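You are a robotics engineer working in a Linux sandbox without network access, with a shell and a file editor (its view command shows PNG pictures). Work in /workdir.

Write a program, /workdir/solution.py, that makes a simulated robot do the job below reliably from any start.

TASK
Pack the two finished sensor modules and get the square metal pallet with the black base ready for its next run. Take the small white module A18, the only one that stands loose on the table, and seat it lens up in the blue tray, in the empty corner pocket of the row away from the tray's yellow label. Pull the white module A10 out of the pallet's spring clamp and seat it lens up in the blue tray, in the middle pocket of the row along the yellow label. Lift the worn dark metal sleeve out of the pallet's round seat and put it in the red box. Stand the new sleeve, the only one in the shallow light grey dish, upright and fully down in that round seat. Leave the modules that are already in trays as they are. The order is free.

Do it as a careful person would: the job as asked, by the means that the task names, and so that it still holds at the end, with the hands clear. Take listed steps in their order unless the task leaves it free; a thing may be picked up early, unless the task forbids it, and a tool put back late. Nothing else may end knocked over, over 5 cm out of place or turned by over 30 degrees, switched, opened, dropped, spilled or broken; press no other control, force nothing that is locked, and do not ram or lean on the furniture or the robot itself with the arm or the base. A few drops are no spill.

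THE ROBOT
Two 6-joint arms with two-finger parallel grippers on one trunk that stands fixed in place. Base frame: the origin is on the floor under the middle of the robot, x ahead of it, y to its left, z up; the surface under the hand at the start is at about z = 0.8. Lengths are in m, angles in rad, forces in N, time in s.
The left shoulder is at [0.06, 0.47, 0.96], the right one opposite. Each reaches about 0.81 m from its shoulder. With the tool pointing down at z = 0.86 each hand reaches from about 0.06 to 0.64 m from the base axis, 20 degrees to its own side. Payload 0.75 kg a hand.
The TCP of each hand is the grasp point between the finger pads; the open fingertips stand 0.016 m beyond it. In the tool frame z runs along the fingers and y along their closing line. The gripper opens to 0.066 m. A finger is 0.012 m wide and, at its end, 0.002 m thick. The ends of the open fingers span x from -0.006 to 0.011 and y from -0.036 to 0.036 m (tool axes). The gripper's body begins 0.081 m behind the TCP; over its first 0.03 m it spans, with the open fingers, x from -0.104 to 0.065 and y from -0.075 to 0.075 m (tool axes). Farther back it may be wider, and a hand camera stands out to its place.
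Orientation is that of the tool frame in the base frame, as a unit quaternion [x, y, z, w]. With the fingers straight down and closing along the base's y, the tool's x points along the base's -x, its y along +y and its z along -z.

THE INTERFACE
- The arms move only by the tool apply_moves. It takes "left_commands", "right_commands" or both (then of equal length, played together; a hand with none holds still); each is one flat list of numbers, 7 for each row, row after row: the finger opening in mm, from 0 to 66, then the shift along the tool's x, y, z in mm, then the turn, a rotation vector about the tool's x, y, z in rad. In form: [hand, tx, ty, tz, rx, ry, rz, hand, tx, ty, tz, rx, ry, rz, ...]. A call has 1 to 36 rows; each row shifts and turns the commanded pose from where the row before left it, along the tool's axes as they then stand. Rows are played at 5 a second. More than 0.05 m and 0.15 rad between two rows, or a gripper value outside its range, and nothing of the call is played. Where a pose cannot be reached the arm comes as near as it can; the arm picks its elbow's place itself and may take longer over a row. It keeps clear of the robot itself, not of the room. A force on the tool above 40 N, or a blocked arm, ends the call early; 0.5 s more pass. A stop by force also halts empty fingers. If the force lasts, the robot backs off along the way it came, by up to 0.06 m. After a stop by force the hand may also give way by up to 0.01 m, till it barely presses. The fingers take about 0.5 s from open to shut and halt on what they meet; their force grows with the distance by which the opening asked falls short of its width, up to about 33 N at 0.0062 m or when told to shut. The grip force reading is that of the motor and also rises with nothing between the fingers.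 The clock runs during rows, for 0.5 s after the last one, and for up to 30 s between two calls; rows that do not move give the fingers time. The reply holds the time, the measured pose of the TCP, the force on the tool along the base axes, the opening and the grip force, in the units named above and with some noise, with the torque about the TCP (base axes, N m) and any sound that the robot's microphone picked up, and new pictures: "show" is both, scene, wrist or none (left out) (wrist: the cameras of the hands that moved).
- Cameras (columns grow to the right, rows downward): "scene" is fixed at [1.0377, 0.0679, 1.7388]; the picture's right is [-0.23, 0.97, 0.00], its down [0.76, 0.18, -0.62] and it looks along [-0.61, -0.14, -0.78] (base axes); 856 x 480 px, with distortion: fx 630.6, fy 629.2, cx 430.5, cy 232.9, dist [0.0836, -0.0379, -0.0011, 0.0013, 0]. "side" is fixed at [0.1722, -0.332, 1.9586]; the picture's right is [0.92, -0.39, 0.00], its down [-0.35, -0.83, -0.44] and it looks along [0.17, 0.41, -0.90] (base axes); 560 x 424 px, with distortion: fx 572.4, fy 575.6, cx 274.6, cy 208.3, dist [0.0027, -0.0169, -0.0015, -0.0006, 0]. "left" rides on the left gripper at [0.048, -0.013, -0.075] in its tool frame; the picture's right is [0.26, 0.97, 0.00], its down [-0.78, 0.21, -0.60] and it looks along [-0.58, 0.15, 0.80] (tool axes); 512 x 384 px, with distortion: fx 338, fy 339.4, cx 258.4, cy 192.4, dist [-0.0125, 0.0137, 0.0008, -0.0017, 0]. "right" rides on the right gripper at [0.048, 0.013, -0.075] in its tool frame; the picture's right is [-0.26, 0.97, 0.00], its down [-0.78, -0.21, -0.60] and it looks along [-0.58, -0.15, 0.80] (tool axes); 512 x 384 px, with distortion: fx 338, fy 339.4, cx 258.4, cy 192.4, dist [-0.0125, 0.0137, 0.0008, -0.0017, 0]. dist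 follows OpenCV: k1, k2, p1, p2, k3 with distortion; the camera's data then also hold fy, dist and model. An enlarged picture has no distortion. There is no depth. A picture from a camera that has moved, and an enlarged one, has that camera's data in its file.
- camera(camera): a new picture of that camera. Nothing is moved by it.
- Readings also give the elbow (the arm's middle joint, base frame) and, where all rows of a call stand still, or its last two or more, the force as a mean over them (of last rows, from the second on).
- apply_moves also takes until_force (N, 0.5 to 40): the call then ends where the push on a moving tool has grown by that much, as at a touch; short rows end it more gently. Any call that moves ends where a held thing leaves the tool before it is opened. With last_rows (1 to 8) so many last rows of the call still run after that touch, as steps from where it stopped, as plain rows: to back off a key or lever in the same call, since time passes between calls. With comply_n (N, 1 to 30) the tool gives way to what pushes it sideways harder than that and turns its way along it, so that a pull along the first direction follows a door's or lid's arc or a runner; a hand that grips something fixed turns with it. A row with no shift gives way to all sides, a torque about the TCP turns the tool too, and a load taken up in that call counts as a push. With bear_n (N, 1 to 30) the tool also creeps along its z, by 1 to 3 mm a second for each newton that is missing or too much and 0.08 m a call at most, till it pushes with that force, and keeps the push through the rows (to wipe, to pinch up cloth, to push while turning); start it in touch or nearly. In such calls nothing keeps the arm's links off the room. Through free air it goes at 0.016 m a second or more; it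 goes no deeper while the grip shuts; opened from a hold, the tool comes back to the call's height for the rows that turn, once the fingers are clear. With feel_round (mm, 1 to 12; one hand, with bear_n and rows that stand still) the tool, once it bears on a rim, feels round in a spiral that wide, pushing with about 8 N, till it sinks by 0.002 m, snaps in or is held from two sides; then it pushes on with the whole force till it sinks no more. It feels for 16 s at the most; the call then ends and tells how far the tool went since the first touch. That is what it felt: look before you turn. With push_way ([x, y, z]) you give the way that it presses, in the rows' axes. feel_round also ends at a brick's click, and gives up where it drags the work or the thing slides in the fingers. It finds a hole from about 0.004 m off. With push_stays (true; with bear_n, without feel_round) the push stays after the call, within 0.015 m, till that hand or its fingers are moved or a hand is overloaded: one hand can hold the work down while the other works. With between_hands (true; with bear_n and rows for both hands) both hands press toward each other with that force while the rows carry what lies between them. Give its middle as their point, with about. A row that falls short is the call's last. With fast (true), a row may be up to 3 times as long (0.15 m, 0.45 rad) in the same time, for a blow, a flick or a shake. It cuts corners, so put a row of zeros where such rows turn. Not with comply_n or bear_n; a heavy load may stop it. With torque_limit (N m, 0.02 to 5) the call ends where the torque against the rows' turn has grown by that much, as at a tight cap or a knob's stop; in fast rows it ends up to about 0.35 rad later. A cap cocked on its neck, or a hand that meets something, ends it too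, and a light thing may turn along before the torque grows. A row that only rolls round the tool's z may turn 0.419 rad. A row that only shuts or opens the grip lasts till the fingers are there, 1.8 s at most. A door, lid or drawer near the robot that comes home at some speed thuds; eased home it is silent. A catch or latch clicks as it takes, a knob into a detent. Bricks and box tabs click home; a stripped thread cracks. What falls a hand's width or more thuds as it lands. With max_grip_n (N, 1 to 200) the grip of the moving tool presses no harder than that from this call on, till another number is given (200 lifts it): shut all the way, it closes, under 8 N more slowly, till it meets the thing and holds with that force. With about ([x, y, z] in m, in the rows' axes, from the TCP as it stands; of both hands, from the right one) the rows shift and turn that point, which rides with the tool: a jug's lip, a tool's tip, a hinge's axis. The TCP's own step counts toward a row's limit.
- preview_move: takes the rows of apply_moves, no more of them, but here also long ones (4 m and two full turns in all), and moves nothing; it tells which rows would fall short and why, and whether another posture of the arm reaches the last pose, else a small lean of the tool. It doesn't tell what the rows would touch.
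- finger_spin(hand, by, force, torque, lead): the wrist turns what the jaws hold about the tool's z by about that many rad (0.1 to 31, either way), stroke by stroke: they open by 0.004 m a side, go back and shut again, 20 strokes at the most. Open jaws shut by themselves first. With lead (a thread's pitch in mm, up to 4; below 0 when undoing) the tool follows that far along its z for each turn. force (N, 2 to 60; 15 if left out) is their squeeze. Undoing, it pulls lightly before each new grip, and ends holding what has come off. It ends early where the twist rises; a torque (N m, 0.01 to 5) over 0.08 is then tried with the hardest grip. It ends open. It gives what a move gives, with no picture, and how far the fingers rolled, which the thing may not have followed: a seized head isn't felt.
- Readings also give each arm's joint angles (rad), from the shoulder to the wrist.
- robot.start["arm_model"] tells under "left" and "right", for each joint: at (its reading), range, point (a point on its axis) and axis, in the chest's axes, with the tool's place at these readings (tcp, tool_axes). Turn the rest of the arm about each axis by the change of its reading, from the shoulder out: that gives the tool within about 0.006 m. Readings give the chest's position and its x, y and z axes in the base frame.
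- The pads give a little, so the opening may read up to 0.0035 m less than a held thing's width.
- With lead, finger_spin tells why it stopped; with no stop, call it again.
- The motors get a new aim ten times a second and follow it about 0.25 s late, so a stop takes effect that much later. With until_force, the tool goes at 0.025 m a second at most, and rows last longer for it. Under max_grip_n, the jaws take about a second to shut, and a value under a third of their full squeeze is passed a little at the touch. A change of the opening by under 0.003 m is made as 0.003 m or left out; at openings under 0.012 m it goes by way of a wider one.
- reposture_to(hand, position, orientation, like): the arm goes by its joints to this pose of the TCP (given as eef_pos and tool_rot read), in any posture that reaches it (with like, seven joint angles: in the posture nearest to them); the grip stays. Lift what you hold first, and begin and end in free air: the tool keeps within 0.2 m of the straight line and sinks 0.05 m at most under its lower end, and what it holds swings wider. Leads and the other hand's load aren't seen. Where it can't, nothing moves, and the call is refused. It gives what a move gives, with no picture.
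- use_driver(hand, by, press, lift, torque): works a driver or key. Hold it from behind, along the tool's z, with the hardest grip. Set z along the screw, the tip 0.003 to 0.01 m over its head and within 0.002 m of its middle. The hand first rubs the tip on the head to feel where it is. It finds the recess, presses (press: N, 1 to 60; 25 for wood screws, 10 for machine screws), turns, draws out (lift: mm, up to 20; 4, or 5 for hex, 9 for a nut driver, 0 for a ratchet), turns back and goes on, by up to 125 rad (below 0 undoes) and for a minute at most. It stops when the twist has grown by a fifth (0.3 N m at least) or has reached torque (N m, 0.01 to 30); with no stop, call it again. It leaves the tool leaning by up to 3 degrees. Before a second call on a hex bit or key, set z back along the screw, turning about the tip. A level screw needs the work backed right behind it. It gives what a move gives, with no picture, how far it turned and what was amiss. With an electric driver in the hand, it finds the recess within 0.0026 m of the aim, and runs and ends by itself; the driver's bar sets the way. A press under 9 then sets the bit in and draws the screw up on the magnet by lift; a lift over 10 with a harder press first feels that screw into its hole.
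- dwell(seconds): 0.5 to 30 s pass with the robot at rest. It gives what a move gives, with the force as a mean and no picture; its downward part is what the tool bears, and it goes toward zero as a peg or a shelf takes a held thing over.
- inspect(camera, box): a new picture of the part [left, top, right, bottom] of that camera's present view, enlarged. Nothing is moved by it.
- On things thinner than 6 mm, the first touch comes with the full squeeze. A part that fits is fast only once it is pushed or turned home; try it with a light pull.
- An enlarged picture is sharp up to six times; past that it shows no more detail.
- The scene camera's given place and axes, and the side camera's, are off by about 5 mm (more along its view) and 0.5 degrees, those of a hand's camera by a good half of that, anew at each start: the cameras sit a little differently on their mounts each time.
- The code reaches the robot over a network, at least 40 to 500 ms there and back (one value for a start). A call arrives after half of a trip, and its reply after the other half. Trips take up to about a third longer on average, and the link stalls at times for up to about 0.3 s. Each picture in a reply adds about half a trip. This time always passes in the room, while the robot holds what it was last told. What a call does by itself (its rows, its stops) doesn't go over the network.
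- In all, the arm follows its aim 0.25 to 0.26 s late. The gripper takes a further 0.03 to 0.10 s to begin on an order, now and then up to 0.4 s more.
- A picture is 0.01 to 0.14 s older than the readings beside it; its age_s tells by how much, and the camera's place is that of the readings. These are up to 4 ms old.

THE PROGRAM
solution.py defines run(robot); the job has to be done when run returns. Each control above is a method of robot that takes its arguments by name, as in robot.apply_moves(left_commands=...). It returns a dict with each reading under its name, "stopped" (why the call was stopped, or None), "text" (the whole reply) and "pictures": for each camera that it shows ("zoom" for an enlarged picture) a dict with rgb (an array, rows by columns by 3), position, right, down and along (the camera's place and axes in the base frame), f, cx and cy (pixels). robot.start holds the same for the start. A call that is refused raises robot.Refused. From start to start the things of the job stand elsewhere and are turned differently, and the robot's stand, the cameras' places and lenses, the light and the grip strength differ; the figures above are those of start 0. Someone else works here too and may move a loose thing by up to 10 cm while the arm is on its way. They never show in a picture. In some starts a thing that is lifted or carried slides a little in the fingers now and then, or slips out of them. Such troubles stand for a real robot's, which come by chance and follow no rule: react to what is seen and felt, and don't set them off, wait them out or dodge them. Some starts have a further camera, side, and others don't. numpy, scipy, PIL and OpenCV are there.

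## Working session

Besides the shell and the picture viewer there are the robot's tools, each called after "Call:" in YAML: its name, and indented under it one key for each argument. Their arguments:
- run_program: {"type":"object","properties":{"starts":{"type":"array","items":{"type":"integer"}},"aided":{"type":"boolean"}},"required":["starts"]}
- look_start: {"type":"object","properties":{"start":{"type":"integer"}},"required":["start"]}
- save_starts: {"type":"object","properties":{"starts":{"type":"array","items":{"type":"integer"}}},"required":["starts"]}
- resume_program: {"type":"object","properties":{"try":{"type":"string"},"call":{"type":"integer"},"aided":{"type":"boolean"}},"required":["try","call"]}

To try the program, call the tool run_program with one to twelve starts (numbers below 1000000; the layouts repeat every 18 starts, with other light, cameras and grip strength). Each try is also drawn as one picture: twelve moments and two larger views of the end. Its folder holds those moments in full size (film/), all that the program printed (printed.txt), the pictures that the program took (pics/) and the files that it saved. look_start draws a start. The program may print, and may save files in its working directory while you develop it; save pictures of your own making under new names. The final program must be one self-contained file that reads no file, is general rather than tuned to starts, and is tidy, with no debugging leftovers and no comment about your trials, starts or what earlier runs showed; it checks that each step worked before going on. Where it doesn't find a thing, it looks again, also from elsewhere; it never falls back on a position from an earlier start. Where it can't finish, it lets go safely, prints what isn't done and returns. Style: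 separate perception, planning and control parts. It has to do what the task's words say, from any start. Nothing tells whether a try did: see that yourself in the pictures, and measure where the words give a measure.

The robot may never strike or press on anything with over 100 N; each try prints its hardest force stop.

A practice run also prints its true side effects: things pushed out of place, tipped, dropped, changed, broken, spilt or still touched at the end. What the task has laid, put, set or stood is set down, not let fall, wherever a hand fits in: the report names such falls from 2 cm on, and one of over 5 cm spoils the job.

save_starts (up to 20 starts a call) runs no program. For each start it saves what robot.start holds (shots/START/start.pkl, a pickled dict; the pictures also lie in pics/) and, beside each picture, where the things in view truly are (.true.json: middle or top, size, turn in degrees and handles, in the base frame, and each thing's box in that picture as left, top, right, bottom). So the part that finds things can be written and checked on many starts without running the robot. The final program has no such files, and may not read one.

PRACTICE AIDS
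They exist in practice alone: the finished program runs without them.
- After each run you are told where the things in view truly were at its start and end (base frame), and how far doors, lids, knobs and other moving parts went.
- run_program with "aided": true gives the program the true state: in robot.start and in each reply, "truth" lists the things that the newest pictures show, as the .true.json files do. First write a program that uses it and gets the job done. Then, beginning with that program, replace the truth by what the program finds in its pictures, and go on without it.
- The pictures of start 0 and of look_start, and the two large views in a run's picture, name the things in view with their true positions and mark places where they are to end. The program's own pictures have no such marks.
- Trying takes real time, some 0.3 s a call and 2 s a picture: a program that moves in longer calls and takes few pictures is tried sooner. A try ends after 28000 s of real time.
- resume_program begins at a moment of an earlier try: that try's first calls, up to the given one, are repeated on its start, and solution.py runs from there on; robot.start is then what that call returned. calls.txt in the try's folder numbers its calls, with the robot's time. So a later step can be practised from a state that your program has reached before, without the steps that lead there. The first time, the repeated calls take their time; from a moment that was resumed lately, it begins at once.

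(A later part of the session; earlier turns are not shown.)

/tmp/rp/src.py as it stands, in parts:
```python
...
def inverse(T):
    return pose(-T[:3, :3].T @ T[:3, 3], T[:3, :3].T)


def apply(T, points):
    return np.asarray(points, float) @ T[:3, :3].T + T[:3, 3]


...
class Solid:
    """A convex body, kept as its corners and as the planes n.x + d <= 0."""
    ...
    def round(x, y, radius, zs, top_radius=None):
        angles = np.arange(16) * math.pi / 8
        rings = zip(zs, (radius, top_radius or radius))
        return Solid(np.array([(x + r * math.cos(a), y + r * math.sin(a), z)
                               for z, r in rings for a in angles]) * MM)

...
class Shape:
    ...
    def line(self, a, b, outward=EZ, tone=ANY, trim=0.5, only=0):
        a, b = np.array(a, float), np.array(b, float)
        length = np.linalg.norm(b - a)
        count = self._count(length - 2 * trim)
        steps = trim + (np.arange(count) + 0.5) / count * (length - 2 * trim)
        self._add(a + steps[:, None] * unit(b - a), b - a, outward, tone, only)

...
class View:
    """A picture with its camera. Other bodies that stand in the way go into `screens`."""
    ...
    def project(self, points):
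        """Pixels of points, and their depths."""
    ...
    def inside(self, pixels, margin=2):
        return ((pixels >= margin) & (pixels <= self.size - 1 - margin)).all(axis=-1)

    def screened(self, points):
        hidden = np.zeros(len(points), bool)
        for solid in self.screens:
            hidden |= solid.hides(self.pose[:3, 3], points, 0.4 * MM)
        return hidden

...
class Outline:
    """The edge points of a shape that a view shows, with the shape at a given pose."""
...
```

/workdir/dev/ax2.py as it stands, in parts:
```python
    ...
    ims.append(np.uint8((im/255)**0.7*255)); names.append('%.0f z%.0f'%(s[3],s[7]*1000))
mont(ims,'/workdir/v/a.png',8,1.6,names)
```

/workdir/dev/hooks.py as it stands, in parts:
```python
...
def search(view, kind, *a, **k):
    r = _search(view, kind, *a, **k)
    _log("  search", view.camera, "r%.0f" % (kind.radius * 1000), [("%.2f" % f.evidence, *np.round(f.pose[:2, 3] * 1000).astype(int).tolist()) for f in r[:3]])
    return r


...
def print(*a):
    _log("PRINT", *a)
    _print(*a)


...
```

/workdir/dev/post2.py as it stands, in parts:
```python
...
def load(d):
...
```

```bash
cd /workdir && ls dev && cat dev/new.sh && cat dev/ins.py && sed -n 1,80p dev/replay.py && ls /tmp/rp | head -5; ls runs 2>/dev/null | tail -3; ls
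```

```text
an1.py
ask1.py
ax.py
ax2.py
ax3.py
ax4.py
ba.py
base.py
cov.py
cov2.py
cov3.py
cov4.py
crop.py
d1.py
d2.py
depth.py
dump.py
e1.py
e2.py
e3.py
e4.py
e5.py
ed.py
faults.py
g1.py
g2.py
g3.py
g4.py
g5.py
held0.py
held1.py
held2.py
held3.py
held4.py
hooks.py
ins.py
kin0.py
lg.sh
lib.py
ly1.py
m1.py
m2.py
m3.py
m4.py
m5.py
m6.py
m7.py
module.pkl
mont.py
ms.py
ms2.py
ms3.py
new.sh
pic.py
pl1.py
pl2.py
pl3.py
pl4.py
pl5.py
plot.py
post2.py
reach.py
replay.py
res.py
s1.py
s2.py
s3.py
sl.py
sm.sh
t1.py
t2.py
t3.py
t4.py
top1.py
tray.pkl
x1.py
x1a.py
x1b.py
x1c.py
x1d.py
#!/bin/sh
awk '/PLAN new/{f=1} f' /workdir/runs/$1/log.txt | grep -E "${3:-held new|PRINT|PLAN|HOLD|LETGO|TRUTH|CAUGHT}" | sed -E 's/ +/ /g; s/\[ /[/g; s/ \]/]/g; s/-0\.( |\])/0\1/g; s/\.( |\])/\1/g' | cut -c1-150| head -${2:-40}
import sys,re,glob,numpy as np
num=lambda s:[float(x) for x in re.findall(r'-?\d+\.?\d*',s)]
Y={}
for run in sys.argv[1:]:
  for d in sorted(glob.glob(f'/workdir/runs/{run}_start*')):
    L=open(d+'/log.txt').read().split('\n'); plan=None; out=[]; rim=0
    for l in L:
        if 'PLAN' in l and ' w ' in l: plan=l
        m=re.search(r'HOLD (\w+) n (\d+) mid \[(.*?)\] axis \[(.*?)\]',l)
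        if m and ' r 0.0' in plan and 'w 10' not in plan:
            mid,ax=num(m[3]),num(m[4]); Y.setdefault(m[1],[]).append(mid[1])
            if m[1]=='new': out.append('%s n%s y%.1f t%.0f'%(plan.split()[3][0],m[2],mid[1],np.degrees(np.arcsin(np.radians(ax[0]))))); rim=0
        m=re.search(r'held new .*true \[(.*?)\] tilt (\d+)',l)
        if m:
            t=num(m[1])
            if abs(t[0])<8 and abs(t[1])<8 and 14<=t[2]<=15: rim+=1; last=(t,m[2])
        if 'PUT new' in l: out.append('rim %d'%rim+(' %s'%(last,) if rim>1 else ''))
    if any(o.startswith('rim') and int(o.split()[1])>1 for o in out) or not any(o.startswith('rim') for o in out): print(d[-12:],out)
for k,v in Y.items(): print(k,len(v),'mean %.2f sd %.2f'%(np.mean(v),np.std(v)),np.round(np.sort(v)[[0,1,2,-3,-2,-1]],1))
# python3 dev/replay.py RUN [old]: replays recorded replies through the current (or that run's) code; overlays in /tmp/rp
import sys,os,pickle,glob,shutil,cv2
run_dir='/workdir/runs/'+sys.argv[1]
shutil.rmtree('/tmp/rp',ignore_errors=True); os.makedirs('/tmp/rp'); os.environ['DRAW']='/tmp/rp'
src=open(run_dir+'/solution.py').read() if len(sys.argv)>2 else ''.join(open(f).read() for f in sorted(glob.glob('/workdir/src/p*.py'))+['/workdir/dev/hooks.py'])
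open('/tmp/rp/src.py','w').write(src)
G={}; exec(compile(src,'/tmp/rp/src.py','exec'),G)
REC=pickle.load(open(run_dir+'/rec.pkl','rb'))
def fat(rep): return dict(rep,pictures={k:dict(c,rgb=cv2.imdecode(c['rgb'],1)) for k,c in rep['pictures'].items()})
class End(BaseException): pass
class Fake:
    class Refused(Exception): pass
    def __init__(s): s.start=fat(REC[0][2]); s.i=0
    def __getattr__(s,name):
        def call(**kw):
            s.i+=1
            if s.i>=len(REC) or REC[s.i][0]!=name: raise End(f'diverged at {s.i}')
            return fat(REC[s.i][2])
        return call
G['run'](Fake())
008_pallet.jpg
009_tray.jpg
010_box.jpg
012_box.jpg
012_dish.jpg
028_start143
028_start158
028_start161
build.sh
dev
pics
runs
shots
solution.py
src
start0
tab.py
v
```

```bash
cd /workdir && cat src/p7_control.py
```

```text
# ======================================================================== control

class Play:
    """Learns how far short of their commands the soft joints of an arm come to rest.

    A Kalman filter over: the error of the commanded pose as it is kept track of (6), the sag of each
    joint (6), its friction against the way it went (6), and how the shoulder's two grow with the reach.
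    """

    def __init__(self, side):
        self.side = side
        self.state = np.r_[np.zeros(6), (0, -5, -1, 0, 0, 0), (1.5, 17, 6, 1.5, 2.5, 2), -20, 25] * 1e-3
        self.covariance = np.diag(np.r_[np.zeros(6), (1, 6, 4, 1.5, 3, 1.5), (0.7, 4, 2, 0.7, 1, 1), 25, 20] * 1e-3) ** 2

    def lose_track(self, q, shift, turn):
        A = adjoint(forward(self.side, q))
        self.covariance[:6], self.covariance[:, :6] = 0, 0
        self.covariance[:6, :6] = A @ spread(shift, turn) @ A.T

    def _terms(self, q, ways):
        reach = np.linalg.norm((apply(forward(self.side, q), -HAND * EZ) - SHOULDER[self.side])[:2])
        return np.c_[np.eye(6), np.diag(ways), np.outer(np.eye(6)[1], (reach - 0.4) * np.array([1, ways[1]]))]

    def command_for(self, q, ways):
        return q + self._terms(q, ways) @ self.state[6:]

    def learn(self, q, miss, ways, travel):
        """Takes in how far the joints missed; gives the correction of the commanded pose."""
        drift = (0.15 + min(travel, 1)) * np.array([0.5, 2.5, 1.5, 0.5, 1, 0.5]) * 1e-3
        self.covariance += np.diag(np.r_[np.zeros(6), drift, drift, 0, 0] ** 2)
        to_joints = np.linalg.inv(jacobian(self.side, q))
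        H = np.c_[-to_joints @ adjoint(inverse(forward(self.side, q))), self._terms(q, ways)]
        noise = to_joints @ spread(0.4 * MM, 0.003) @ to_joints.T
        moving = np.array([0.7, 2, 1.5, 1, 1, 1]) * 1e-3 * (1 + 3 * min(travel, 0.7))
        noise += np.diag(np.where(ways, moving, self.state[12:18] + 0.002) ** 2)
        gain = self.covariance @ H.T @ np.linalg.inv(H @ self.covariance @ H.T + noise)
        self.covariance -= gain @ H @ self.covariance
        self.state += gain @ miss
        self.state[12:18] = np.maximum(self.state[12:18], 0)
        correction, self.state[:6] = twist(self.state[:6]), 0
        return correction


class Arm:
    """Drives one arm to wanted joint readings."""

    WIDEST, MOST_ROWS = 0.066, 36

    def __init__(self, robot, world, side):
        self.robot, self.world, self.side, self.hand = robot, world, side, world.hands[side]
        self.command, self.opening = self.hand.joints.copy(), self.WIDEST
        self.play = Play(side)
        self.play.lose_track(self.command, 8 * MM, 0.025)

    def _rows(self, commands):
        """Rows that lead through these joint commands, each with the command that it ends on."""
        rows, last = [], self.command
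        for command in commands:
            whole = difference(forward(self.side, last), forward(self.side, command))
            count = 1 + int(max(np.linalg.norm(whole[:3]) / 0.045, np.linalg.norm(whole[3:]) / 0.135))
            stops = np.linspace(last, command, count + 1)
            poses = forward(self.side, stops)
            for A, B, stop in zip(poses, poses[1:], stops[1:]):
                step = difference(A, B)
                rows.append(([self.opening / MM, *(step[:3] / MM), *step[3:]], stop))
            last = command
        return rows

    def _play(self, commands, show):
        rows = self._rows(commands)
        while rows:
            batch, rows = rows[:self.MOST_ROWS], rows[self.MOST_ROWS:]
            numbers = [float(number) for row, _ in batch for number in row]
            try:
                reply = self.robot.apply_moves(**{self.side + "_commands": numbers},
                                               show="wrist" if show and not rows else "none")
            except self.robot.Refused as refusal:
                raise Trouble(f"a move was refused ({refusal})") from refusal
            self.world.take_reading(reply)
            self.command = batch[-1][1]
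            if reply["stopped"] or "out of reach" in reply["text"]:
                self.command = self.hand.joints.copy()
                self.play.lose_track(self.command, 5 * MM, 0.015)
                raise Trouble(f"the {self.side} arm did not get there ({reply['stopped'] or 'out of reach'})")
        return self.world.view(self.side, reply["pictures"][self.side]) if show else None

    def follow(self, path, show=True, free=True):
        """Goes through the joint readings of the path, a row for each; gives the hand's view at the end."""
        start = last = self.hand.joints
        commands, ways = [], np.zeros(6)
        for q in path:
            moved = np.abs(q - last) > 0.0008
            ways, last = np.where(moved, np.sign(q - last), ways), np.where(moved, q, last)
            commands.append(self.play.command_for(last, ways))
        view = self._play(commands + commands[-1:] * 5 + [self.play.command_for(last, 0.3 * ways)], show)
        if free:
            correction = self.play.learn(last, last - self.hand.joints, ways, np.abs(last - start).max())
            self.command = joints_for(self.side, correction @ forward(self.side, self.command))
        return view

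    def glide(self, *poses, pace=10 * MM, show=True, free=True):
        """Takes the tool along straight lines to where it truly is at these poses."""
        path = []
        for start, end in zip((self.world.tool(self.side),) + poses, poses):
            step = difference(start, end)
            count = 1 + int(max(np.linalg.norm(step[:3]) / pace, np.linalg.norm(step[3:]) / 0.06))
            shares = np.sin(np.arange(1, count + 1) / count * math.pi / 2)
            path += [start @ twist(share * step) for share in shares] + [end] * 2 * (end is not poses[-1])
        path = self.world.joints_for(self.side, np.array(path))
        if not within_limits(path).all():
            raise Trouble(f"the {self.side} arm cannot reach that far")
        return self.follow(path, show, free)

    def travel(self, corners, show=True):
        """Goes by straight stretches of its joints, easing in and out of each."""
        path = []
        for a, b in zip(corners, corners[1:]):
            tips = forward(self.side, np.linspace(a, b, 6))[:, :3, 3]
            length = np.linalg.norm(np.diff(tips, axis=0), axis=1).sum()
            count = 2 + int(max(length / 0.025, np.linalg.norm(b - a) / 0.09))
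            shares = np.arange(1, count + 1) / count
            path.extend(a + np.outer(shares - 0.1 * np.sin(2 * math.pi * shares), b - a))
        return self.follow(path, show)

    def grip(self, opening, show=False):
        self.opening = min(opening, self.WIDEST)
        return self._play([self.command] * 2, show)


class Scout:
    """Takes pictures, and finds the things in them."""

    AREA = (0.2, 0.78), (-0.5, 0.58)

    def __init__(self, robot, world):
        self.robot, self.world = robot, world

    def look(self, camera):
        return self.world.view(camera, self.robot.camera(camera=camera)["pictures"][camera])

    def close_up(self, view, points):
        """An enlarged picture of the part of a view that holds the points; None if it does not hold them."""
        pixels, depth = view.project(points)
        middle = (pixels.min(axis=0) + pixels.max(axis=0)) / 2
        if depth.min() < 0.02 or not view.inside(middle, -10):
            return None
        size = view.size * np.clip(((np.ptp(pixels, axis=0) + 24) / view.size).max(), 1 / 6, 1)
        corner = np.clip(middle - size / 2, 0, view.size - size)
        reply = self.robot.inspect(camera=view.camera, box=[int(n) for n in (*corner, *(corner + size))])
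        return self.world.view(view.camera, reply["pictures"]["zoom"])

    def study(self, view, but=None):
        """Learns from the large things that a view shows well."""
        world = self.world
        shares = {name: world.in_sight(view, name) for name in LARGE if name in world and name != but}
        for name in sorted(shares, key=shares.get, reverse=True):
            if shares[name] > 0.35:
                world.unsettle(name, 0.5 * MM, 0.3 * DEG)
                world.observe(view, name, least=World.CLEAR)

    def misses(self, view, name, share):
        """Whether a close look does not show a thing, though that share of it should be in sight."""
        world = self.world
        close = self.close_up(view, apply(world[name], world.kinds[name].corners))
        world.unsettle(name, 0.5 * MM, 0.5 * DEG)
        return close is not None and world.in_sight(close, name) > share and not world.observe(close, name)

    def find_host(self, view, name):
        world, kind = self.world, HOSTS[name]
        area = [(at - 0.12, at + 0.12) for at in world[name][:2, 3]] if name in world.lost else self.AREA
        world.aim(view)
        for fit in search(view, kind, *area)[:4]:
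            if fit.evidence < 0.1 or not has_colours(view, kind.shape, fit.pose):
                continue
            T = levelled(fit.pose)
            close = self.close_up(view, apply(T, kind.corners)) or view
            _, seen, _ = world.try_pose(close, kind, T, resting(T, 4 * MM, 4 * DEG))
            if seen.evidence > kind.proof:
                world.enter(name, kind, T, resting(T, 0.015, 5 * DEG))
                world.observe(close, name, least=0.1)
                return True
        return False

    def find_post(self, views):
        """Much else has long plain edges too, so every view has a say on each guess at the post."""
        world, best = self.world, (0.2, None)
        for view in views:
            for guess in search(view, POST, *self.AREA)[:3]:
                for flip in (0, math.pi):
                    T = levelled(guess.pose) @ standing(0, 0, flip, 0)
                    fits = [world.try_pose(other, POST, T, resting(T, 4 * MM, 2 * DEG))[1] for other in views]
                    support = np.mean([fit.evidence for fit in fits])
                    if support > best[0]:
                        best = support, levelled(max(fits, key=lambda fit: fit.evidence).pose)
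            if best[0] > 0.48:
                break
        if best[1] is not None:
            world.enter("post", POST, best[1], resting(best[1], 5 * MM, 2 * DEG))
            for view in views:
                world.observe(view, "post", least=World.CLEAR)

    def find_at(self, view, name, host, stance):
        """Looks whether a small thing stands at a given place, or lies askew there."""
        world, kind = self.world, SMALL[name]
        T = world[host] @ stance if host else stance
        close = self.close_up(view, apply(T, 1.3 * kind.corners))
        if close is None or world.ground(T[:3, 3]) != host:
            return False
        ties = {host: adjoint(inverse(stance))} if host else {name: np.eye(6)}
        leeways = resting(T, 2 * MM, 5 * DEG), spread(3 * MM, 10 * DEG)
        standing_fit, askew = (world.try_pose(close, kind, T, leeway, ties)[1] for leeway in leeways)
        is_askew = askew.evidence - 0.12 > standing_fit.evidence
        if max(standing_fit.evidence, askew.evidence - 0.12) < world.proof(name, T):
            return False
        world.enter(name, kind, askew.pose if is_askew else T, leeways[is_askew], host)
        world.observe(close, name)
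        return True

    def find_around(self, view, name, around, reach, host=None):
        """Looks closely for a small thing within reach of a point, on a host or on the table."""
        world, kind, level = self.world, SMALL[name], TABLE + FLOORS[host]
        spans = np.add.outer(around[:2], (-reach, reach))
        close = self.close_up(view, np.array(list(itertools.product(*(spans + (-0.02, 0.02)), (level, level + 0.03)))))
        if close is None:
            return False
        others = [world[other][:2, 3] for other in world.lying_about() if other not in LARGE]
        for fit in search(close, kind, *spans, level, count=6):
            T = levelled(fit.pose, level)
            if (fit.evidence > world.proof(name, T) and fit.share > 0.45 and world.ground(T[:3, 3]) == host
                    and all(np.linalg.norm(T[:2, 3] - other) > 0.012 for other in others)):
                world.enter(name, kind, T, resting(T, 0.01, 5 * DEG), host)
                world.observe(close, name)
                return True
        return False

    def find_loose(self, view, name):
        """Looks for a small thing at the dark spots on the open table, preferring those near where it was."""
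        self.world.aim(view)
        spots, strengths = dark_spots(view, *self.AREA)
        if not len(spots):
            return False
        bare = bare_around(view, bare_table(view), spots)
        merits = np.minimum(strengths, 0.6) * bare ** 2
        if name in self.world.lost:
            distances = np.linalg.norm(spots - self.world[name][:2, 3], axis=1)
            merits /= 1 + (distances / 0.12) ** 4
            bare *= (distances < 0.15) | (name == "A18")
        return any(bare[index] > 0.4 and self.find_around(view, name, spots[index], 0.018)
                   for index in np.argsort(-merits)[:7])

    def find(self, view, name):
        """Looks for a thing in a view: where it last stood, on the things near there, then on the open table."""
        world = self.world
        if name in HOSTS:
            return self.find_host(view, name)
        if name in world.rests and self.find_at(view, name, *world.rests[name]):
            return True
        hosts = ["dish"] if name == "new" else []
        if name in world.lost:
            hosts = [host for host in HOSTS if host in world
                     and np.linalg.norm((world[host] - world[name])[:2, 3]) < world.kinds[host].radius + 0.05]
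        return (any(self.find_around(view, name, world[host][:3, 3], 0.7 * world.kinds[host].radius, host)
                    for host in hosts if host in world)
                or (name == "A18" or name in world.lost) and self.find_loose(view, name))

    def find_in_pockets(self, view):
        """Which of the tray's pockets the view shows filled (True) or empty (False)."""
        world, found = self.world, {}
        close = self.close_up(view, apply(world["tray"], TRAY.corners))
        if close is None or not world.observe(close, "tray", least=0.25):
            return found
        for pocket, stance in POCKETS.items():
            world.aim(close, but=pocket)
            poses = [world["tray"] @ stance @ standing(0, 0, turn, 0) for turn in (0, math.pi)]
            fit = max((locate(close, MODULE.shape, Fit(T, resting(T, MM, 2 * DEG))) for T in poses),
                      key=lambda fit: fit.evidence)
            if fit.share > 0.5 and fit.count > 60:
                found[pocket] = fit.score > 0.25
                if found[pocket]:
                    T = min(poses, key=lambda T: np.linalg.norm(difference(T, fit.pose)))
                    world.enter(pocket, MODULE, T, resting(T, MM, 2 * DEG), "tray")
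        return found
```

```bash
cd /workdir && ls runs | wc -l; ls runs | cut -c1-3 | sort | uniq -c; du -sh runs; cat dev/hooks.py; cat dev/ax4.py
```

```text
166
      1 002
      1 003
      4 004
      2 005
      1 006
      1 007
      2 008
      1 009
      2 010
      4 011
      8 012
     10 013
     12 014
     12 015
     12 016
     12 017
      4 018
      1 019
      5 020
     12 021
      4 022
     12 023
      4 024
      3 025
     12 026
     12 027
     12 028
13G	runs


# ---------------------------------------------------------------- dev hooks
import pickle as _pk, traceback as _tb, time as _time, os as _os
np.set_printoptions(precision=1, suppress=True, linewidth=200)
_LOG, _REC, _N, _OBS, _STAT = [], [], [0], [], []
_DRAW = _os.environ.get("DRAW")


def _log(*a):
    _LOG.append(f"[{_N[0]}] " + " ".join(str(x) for x in a))


def _d(A, B):
    d = difference(A, B)
    return np.r_[d[:3] * 1000, d[3:] / DEG]


class _Robot:
    def __init__(s, r):
        s.r, s.start, s.Refused = r, r.start, r.Refused
        _REC.append(("start", {}, s._slim(r.start)))

    def _slim(s, rep):
        rep = dict(rep)
        rep["pictures"] = {k: dict(c, rgb=cv2.imencode(".png", np.asarray(c["rgb"]))[1]) if not _DRAW else None for k, c in rep.get("pictures", {}).items()}
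        return rep

    def __getattr__(s, name):
        def call(**kw):
            _N[0] += 1
            rep = getattr(s.r, name)(**kw)
            _REC.append((name, kw, s._slim(rep)))
            _watch(rep)
            extra = [l for l in rep["text"].split("\n") if l and not l.startswith(("time", "left", "right", "chest"))]
            if name == "apply_moves" and extra: _log("TEXT", extra)
            if name == "apply_moves":
                side = "left" if "left_commands" in kw else "right"
                _log("move", side[0], "t=%.0f" % rep["time"], "rows", len(kw[side + "_commands"]) // 7, "open %.1f" % (rep[side + "_opening"] * 1000), "F", np.array(rep[side + "_wrist_force"]))
            return rep
        return call


def _overlay(view, shape, T, tag):
    if not _DRAW: return
    im = cv2.resize(view.rgb[..., ::-1].copy(), None, fx=2, fy=2, interpolation=cv2.INTER_CUBIC)
    o = Outline(view, shape, T)
    if len(o):
        for p, k in zip(o.pixels, o.matches(1.0)[1]):
            cv2.circle(im, tuple(np.round(((p + .5) * 2 - .5) * 8).astype(int)), 8, (0, 255, 0) if k > 0.4 else (0, 0, 255), -1, cv2.LINE_AA, 3)
    cv2.imwrite(f"{_DRAW}/{_N[0]:03d}_{tag}.jpg", im)


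def _wrap(cls, name):
    def deco(f):
        old = getattr(cls, name)
        setattr(cls, name, lambda *a, **k: f(old, *a, **k))
    return deco


@_wrap(World, "observe")
def _(old, w, view, name, **k):
    rel = inverse(view.pose) @ w[name]
    seen = old(w, view, name, **k)
    fit = _FITS[-1]
    if fit.count and not isinstance(name, tuple):
        _OBS.append((_N[0], name, view.camera, view.pose.copy(), inverse(view.pose) @ w[name], fit.score if seen else -1, [s.planes.astype(np.float32) for s in view.screens]))
    if fit.count:
        _log("  obs", view.camera[:2], name, "sc %.2f n %d sh %.2f" % (fit.score, fit.count, fit.share), "sd %.1f chi %.0f" % _STAT[-1], "inn", _d(rel, inverse(view.pose) @ w[name]), "" if seen else "UNSEEN")
        _overlay(view, w.kinds[name].shape, w[name], str(name))
    return seen


@_wrap(World, "doubt")
def _(old, w, side, q, name):
    r = old(w, side, q, name)
    _log("  doubt", side, name, "%.1f" % (r * 1000))
    return r


@_wrap(World, "take_hold")
def _(old, w, view, name):
    old(w, view, name)
    h = w.hands[view.camera]
    _log("HOLD", name, "n", len(h.sight.rows), "mid", apply(h.hold, (0, 0, 0.01)) * 1000, "axis", h.hold[:3, 2] / DEG)
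    _overlay(view, h.sight, w[name], "hold")


@_wrap(World, "observe_held")
def _(old, w, view, in_touch):
    h = w.hands[view.camera]
    H = h.hold
    _FITS.clear()
    fit = old(w, view, in_touch)
    still, slid = _FITS[0], _FITS[min(1, len(_FITS) - 1)]
    T = w.tool(h.side) @ H
    _log("  held", h.held, "still %.2f slid %.2f" % (still.evidence, slid.evidence), _d(T, slid.pose), "SLID" if h.hold is not H else "", _truth(h.held), _bel(w, h.held))
    _overlay(view, h.sight, w[h.held], "held")
    return fit


@_wrap(World, "let_go")
def _(old, w, view, *a):
    name = w.hands[view.camera].held
    T = w[name]
    old(w, view, *a)
    _log("  LETGO", name, "settled %.2f askew %.2f" % tuple(f.evidence for f in _FITS[-2:]), _d(T, _FITS[-2].pose), _d(T, _FITS[-1].pose), _truth(name))
    _overlay(view, w.hands[view.camera].sight, w[name], "letgo")


_FITS, _locate = [], locate


def locate(*a):
    _FITS[:] = _FITS[-7:] + [_locate(*a)]
    return _FITS[-1]


_IDX = {"A18": (0, 1), "A10": (2, 3), "worn": (4, 5), "new": (6, 7)}
_LAST = {}


def _truth(name):
    t = _REC[-1][2].get("truth")
    if not t or len(t) < 8 or t[7]["name"] != "round pallet seat": return ""
    a, b = (t[i] for i in _IDX[name])
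    return "true %s tilt %s" % (np.round((np.array(a["centre"]) - b.get("top", b.get("centre"))) * 1000).astype(int), a["tilt"])


def _watch(rep):
    t = rep.get("truth")
    if not t or len(t) < 8 or t[7]["name"] != "round pallet seat": return
    for i, n in enumerate(("A18", "pk18", "A10", "pk10", "worn", "box", "new", "seat")):
        p = np.array(t[i].get("centre", t[i].get("top")))
        held = any(rep.get(s + "_gripper_force", 0) > 5 and np.linalg.norm(p - rep[s + "_eef_pos"]) < 0.06 for s in SIDES)
        if "left_opening" not in rep: held = _LAST.get(n, (0, 0))[1]
        if n in _LAST and not held and np.linalg.norm(p - _LAST[n][0]) > 0.0025:
            _log("TRUTH", n, "was held" if _LAST[n][1] else "moved", np.round(_LAST[n][0] * 1000).astype(int), np.round(p * 1000).astype(int), "tilt", t[i].get("tilt"), "yaw", t[i]["yaw"])
        _LAST[n] = p, held


@_wrap(World, "try_pose")
def _(old, w, view, kind, T, cov, ties=None):
    r = old(w, view, kind, T, cov, ties)
    st = difference(r[0].pose, r[1].pose)
    _STAT[:] = [(1000 * math.sqrt(np.linalg.eigvalsh(r[0].covariance[:3, :3]).max()), st[:5] @ np.linalg.solve(r[0].covariance[:5, :5], st[:5]))]
    if ties is None: _log("  try", view.camera[:2], (T[:2, 3] * 1000), "sc %.2f n %d sh %.2f" % (r[1].score, r[1].count, r[1].share))
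    return r


@_wrap(World, "calibrate")
def _(old, w, view):
    m = w.hands[view.camera].mount
    fit = old(w, view)
    _log("  cal", view.camera, "%.2f" % fit.score, _d(m, w.hands[view.camera].mount))
    return fit


@_wrap(Arm, "follow")
def _(old, a, path, *x, **k):
    q0 = a.hand.joints.copy()
    r = old(a, path, *x, **k)
    _log("  bend %.2f dq" % (path[-1][2] - STRAIGHT_ELBOW), np.round((path[-1] - q0) * 1000).astype(int), "miss", (path[-1] - a.hand.joints) * 1000, "mm", (forward(a.side, a.hand.joints) - forward(a.side, path[-1]))[:3, 3] * 1000)
    return r


@_wrap(Planner, "carriage")
def _(old, p, name, goal):
    _pk.dump((p.world.belief.values, {s: (h.joints, h.opening, h.mount, h.held, h.hold) for s, h in p.world.hands.items()}, list(p.world.kinds), p.world.hosts, p.world.clutter.__dict__), open(f"{_DRAW or '.'}/plan{_N[0]:03d}.pkl", "wb"))
    r = old(p, name, goal)
    if r is None: return _log("PLAN", name, "none")
    g, pl = r
    _log("PLAN", name, g.side, "w %.0f tilt %.0f r %.1f" % (g.width * 1000, math.degrees(math.asin(g.pose[2, 0])), g.roughness), "to", pl.host, pl.pose(p.world)[:3, 3] * 1000, "yaw %.0f" % (yaw_of(pl.pose(p.world)) / DEG))
    return g, pl


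@_wrap(Planner, "haul")
def _(old, p, name):
    r = old(p, name)
    if r: _log("PLAN haul", r[0].side, "r %.1f tilt %.0f" % (r[0].roughness, math.degrees(math.asin(r[0].pose[2, 0]))), _d(p.world[name], r[1] @ inverse(r[0].pose)))
    return r


@_wrap(Job, "steer")
def _(old, j, *a, **k):
    n = _N[0]
    r = old(j, *a, **k)
    _log("STEER", _N[0] - n, "miss", r * 1000)
    return r


@_wrap(Job, "put")
def _(old, j, side, place, **k):
    name = j.world.hands[side].held
    r = old(j, side, place, **k)
    _log("PUT", name, _d(place.pose(j.world), j.world[name]), _truth(name), "play", j.arms[side].play.state[6:] * 1000, "err", j.world.belief[side][:6] / DEG, j.world.belief[side][6:] * 1000)
    return r


@_wrap(Job, "survey")
def _(old, j):
    old(j)
    _log("SURVEY", {n: (*np.round(j.world[n][:2, 3] * 1000).astype(int).tolist(), round(yaw_of(j.world[n]) / DEG)) for n in j.world.kinds}, j.filled)


_search = search


def search(view, kind, *a, **k):
    r = _search(view, kind, *a, **k)
    _log("  search", view.camera, "r%.0f" % (kind.radius * 1000), [("%.2f" % f.evidence, *np.round(f.pose[:2, 3] * 1000).astype(int).tolist()) for f in r[:3]])
    return r


_run, _print = run, print


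def print(*a):
    _log("PRINT", *a)
    _print(*a)


def run(robot):
    t0 = _time.process_time()
    try:
        _run(_Robot(robot))
    except BaseException:
        _log(_tb.format_exc())
        _print(_tb.format_exc()[-600:])
    finally:
        _log("cpu %.0f" % (_time.process_time() - t0))
        open(f"{_DRAW}/log.txt" if _DRAW else "log.txt", "w").write("\n".join(_LOG) + "\n")
        if not _DRAW: _pk.dump(_REC, open("rec.pkl", "wb"))
        _pk.dump(_OBS, open(f"{_DRAW}/obs.pkl" if _DRAW else "obs.pkl", "wb"))



@_wrap(World, "_find_in_hand")
def _(old, w, view):
    h = w.hands[view.camera]
    T = w[h.held]
    old(w, view)
    _log("CAUGHT", h.held, [round(f.evidence, 2) for f in _FITS[-3:]], _d(T, w[h.held]), _truth(h.held))
    _overlay(view, h.sight, w[h.held], "caught")


def _bel(w, name):
    if name != "new" or "pallet" not in w: return ""
    t = _REC[-1][2].get("truth")
    b = (apply(w[name], (0, 0, 0.0113)) - (w["pallet"] @ SEAT)[:3, 3]) * 1000
    return "bel %s" % b
import sys,glob,pickle,cv2,numpy as np,math,itertools
G={}; exec(''.join(open(f).read() for f in sorted(glob.glob('/workdir/src/p*.py'))),G); globals().update(G)
S=pickle.load(open('/tmp/ax3.pkl','rb'))
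def make(droop=0.45,foot=True,rin=5.5,rf=5.5,rout=7.3):
    s=Shape(1.0)
    s.barrel(0,0,7.3,(1.5,21.5))
    s.circle(0,0,0.2,7.3,ANY,NEAR)
    s.circle(0,0,23.0,rin,DARK)
    n=len(s.rows); s.circle(0,0,23.2,rout,ANY,FAR); s.rows[n:,6:9]=unit(s.rows[n:,6:9]-droop*EZ); s.tag=[(n,len(s.rows))]
    if foot:
        s.circle(0,0,0,rf)
        s.solids=[Solid.box((4.9,7.2),(-1.5,1.5),(3,22)).moved(standing(0,0,a,0)) for a in np.arange(12)*30*DEG]
    return s
shapes={'rim+foot':NEW_SLEEVE.shape}
res={k:[] for k in shapes}; off=[]
for d,n,cam,ang,z,c,rel,P,scr,sc in S:
    v=View(dict(c,rgb=cv2.imdecode(c['rgb'],1))); v.pose=P; v.screens=[Solid(np.zeros((1,3)),p) for p in scr]; T=P@rel
    for k,s in shapes.items():
        f=locate(v,s,Fit(T,resting(T,0.6*MM,DEG,0.5*MM,0.5*DEG)))
        res[k].append((cam in SIDES,ang,f.score,f.count,np.linalg.norm(difference(T,f.pose)[:2])*1000))
        if k=='rim+foot' and cam in SIDES and ang<24:
            o=Outline(v,s,f.pose); m,w=o.matches(1.2); r=np.linalg.norm(o.rows[:,:2],axis=1)*1000; zz=o.rows[:,2]*1000
            lk=o.likeness(o.pixels[:,None],1.0)[:,0]
            mm=m*o.depth/v.focal[0]*1000
            for tag,sel in (('foot',(zz<0.1)),('in',(zz>22.9)&(r<6)),('out',(zz>22.9)&(r>6))):
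                if sel.sum()>3: off.append((tag,ang,(mm*w)[sel].sum()/w[sel].sum(),lk[sel].mean(),sel.sum()))
for k,r in res.items():
    r=np.array(r); print(k)
    for tag,sel in [('far',r[:,0]==0)]+[(f'{a}-{b}',(r[:,0]==1)&(r[:,1]>=a)&(r[:,1]<b)) for a,b in((0,15),(15,22),(22,32),(32,45),(45,90))]:
        print('  ',tag,sel.sum(),'score min %.2f med %.2f n %.0f shift med %.2f max %.2f'%(r[sel,2].min(),np.median(r[sel,2]),np.median(r[sel,3]),np.median(r[sel,4]),r[sel,4].max()))
for tag in('foot','in','out'):
    a=np.array([o[1:] for o in off if o[0]==tag]); print(tag,len(a),np.median(a,axis=0).round(2),a.std(axis=0).round(2))
```

View /tmp/rp/079_pallet.jpg

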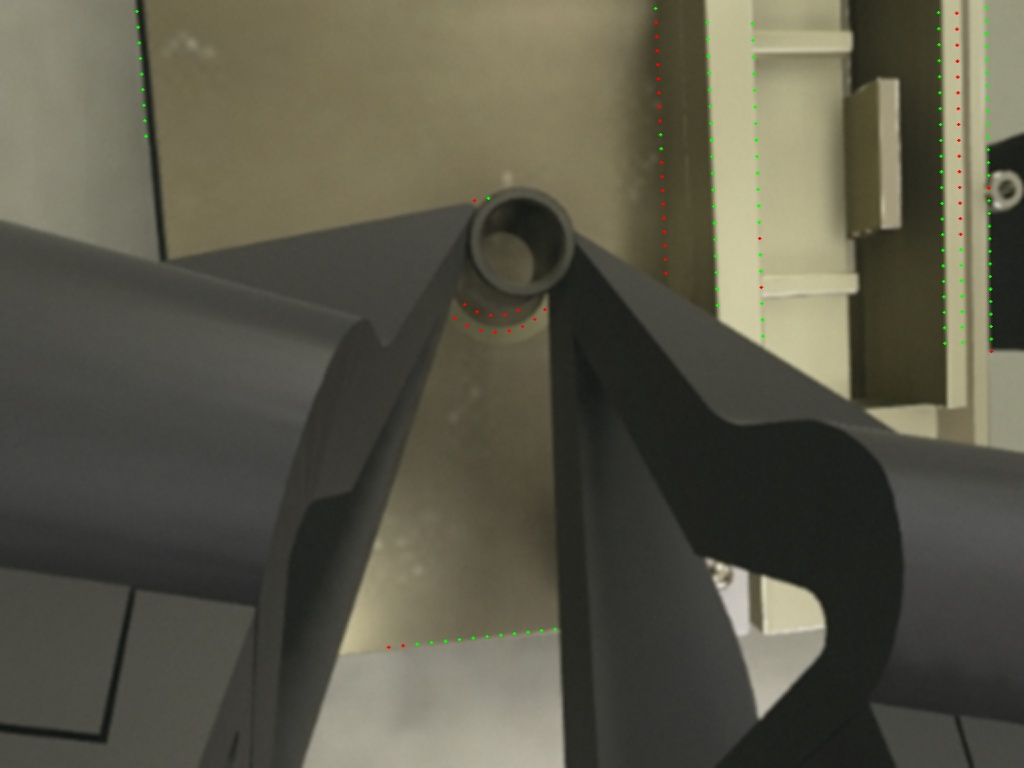

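```bash
cd /workdir && cat > dev/pa1.py <<'E'
import sys,glob,pickle,cv2,re,numpy as np,math
G={}; exec(''.join(open(f).read() for f in sorted(glob.glob('/workdir/src/p*.py'))),G); globals().update(G)
S=[]
for d in sorted(glob.glob('/workdir/runs/02[678]_start*')):
    L=open(d+'/log.txt').read().split('\n')
    def first(p):
        for l in L:
            if re.search(p,l): return int(l[1:l.index(']')])
    a10,hold,put=first('HOLD A10'),first('HOLD new'),first('PUT new')
    if not a10: continue
    obs=pickle.load(open(d+'/obs.pkl','rb')); rec=pickle.load(open(d+'/rec.pkl','rb'))
    for n,name,cam,P,rel,sc,scr in obs:
        if name!='pallet' or cam not in SIDES or n<=a10 or sc<0: continue
        pics=rec[n][2]['pictures']
        if cam not in pics: continue
        S.append((d[-12:],n,cam,bool(hold and hold<n<=(put or 9999)),pics[cam],rel,P,scr,sc))
print(len(S),sum(s[3] for s in S))
pickle.dump(S,open('/tmp/pa1.pkl','wb'))
E
python3 dev/pa1.py
cat > dev/pa2.py <<'E'
import sys,glob,pickle,cv2,re,numpy as np,math
G={}; exec(''.join(open(f).read() for f in sorted(glob.glob('/workdir/src/p*.py'))),G); globals().update(G)
S=pickle.load(open('/tmp/pa1.pkl','rb'))
z=float(sys.argv[1]); cell=0.12
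xs=np.arange(-60,-5,cell); ys=np.arange(-50,50,cell)
X,Y=np.meshgrid(xs,ys,indexing='ij'); pts=np.stack([X,Y,np.full_like(X,z)],-1)*MM
ims=[];seen=set()
for d,n,cam,ins,c,rel,P,scr,sc in S:
    if sc<0.5 or d in seen: continue
    v=View(dict(c,rgb=cv2.imdecode(c['rgb'],1))); v.pose=P; v.screens=[Solid(np.zeros((1,3)),p) for p in scr]; T=P@rel
    o=Outline(v,PALLET.shape,T,most=100)
    if o.share<0.55: continue
    probe=apply(T,np.array([[-30,-20,59],[-30,12,59],[-25,-4,59],[-38,-4,59]])*MM)
    px,dep=v.project(probe)
    if not v.inside(px,5).all() or v.screened(probe).any() or dep.mean()>0.2: continue
    eye=apply(inverse(T),P[:3,3])*1000
    if math.degrees(math.atan2(np.linalg.norm(eye[:2]-(-30,-4)),eye[2]-59))>36: continue
    px,_=v.project(apply(T,pts.reshape(-1,3)))
    im=cv2.remap(v.rgb,px.reshape(X.shape+(2,)).astype(np.float32),None,cv2.INTER_CUBIC)[...,::-1].copy()
    for y in range(-50,51,10): cv2.line(im,(int((y+50)/cell),0),(int((y+50)/cell),8),(0,0,255)); cv2.putText(im,str(y),(int((y+50)/cell)+2,22),0,0.45,(0,0,255))
    for x in range(-60,-4,10): cv2.line(im,(0,int((x+60)/cell)),(8,int((x+60)/cell)),(0,0,255)); cv2.putText(im,str(x),(10,int((x+60)/cell)+4),0,0.45,(0,0,255))
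    cv2.putText(im,f'{d} {n} eye {eye.round()}',(200,445),0,0.5,(255,0,0))
    ims.append(im); seen.add(d)
print(len(ims))
ims=(ims+[ims[0]*0]*6)[:6]
cv2.imwrite('/workdir/v/a.png',np.vstack([np.hstack(ims[i:i+2]) for i in (0,2,4)]))
E
python3 dev/pa2.py 58.8
```

```text
557 478
0Traceback (most recent call last):
  File "/workdir/dev/pa2.py", line 25, in <module>
    ims=(ims+[ims[0]*0]*6)[:6]
              ~~~^^^
IndexError: list index out of range
```

View /workdir/v/a.png

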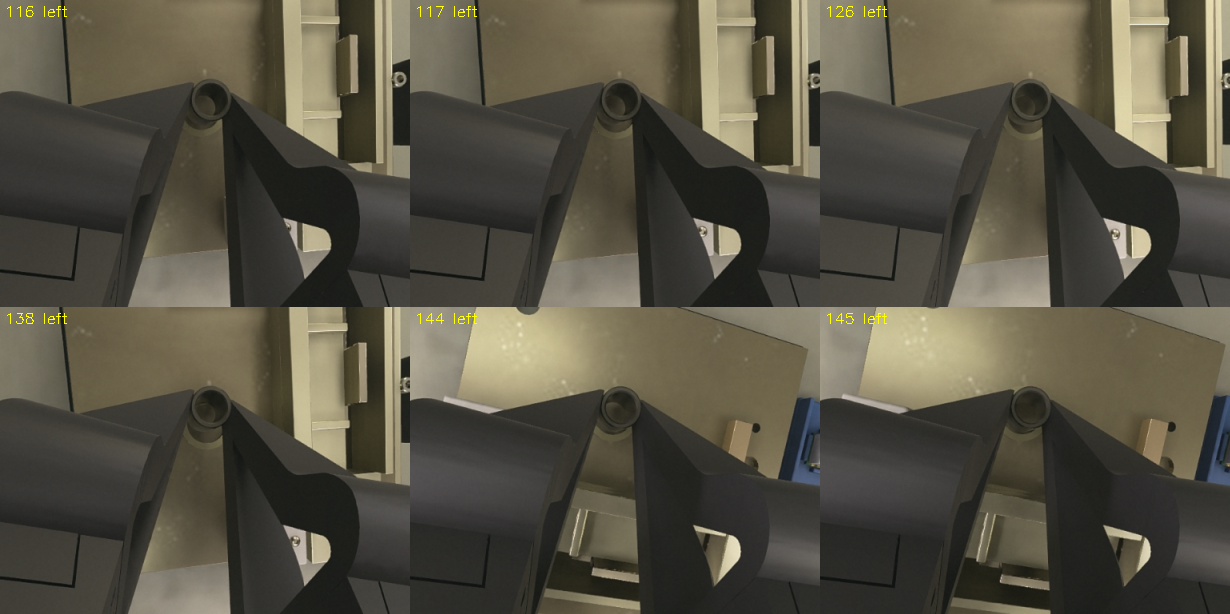

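```bash
cd /workdir && sed -i 's/if sc<0.5 or d in seen/if sc<0.4 or d in seen/; s/o.share<0.55/o.share<0.4/; s/dep.mean()>0.2/dep.mean()>0.24/; s/>36: continue/>50: continue/' dev/pa2.py && python3 dev/pa2.py 58.8
```

```text
3
```

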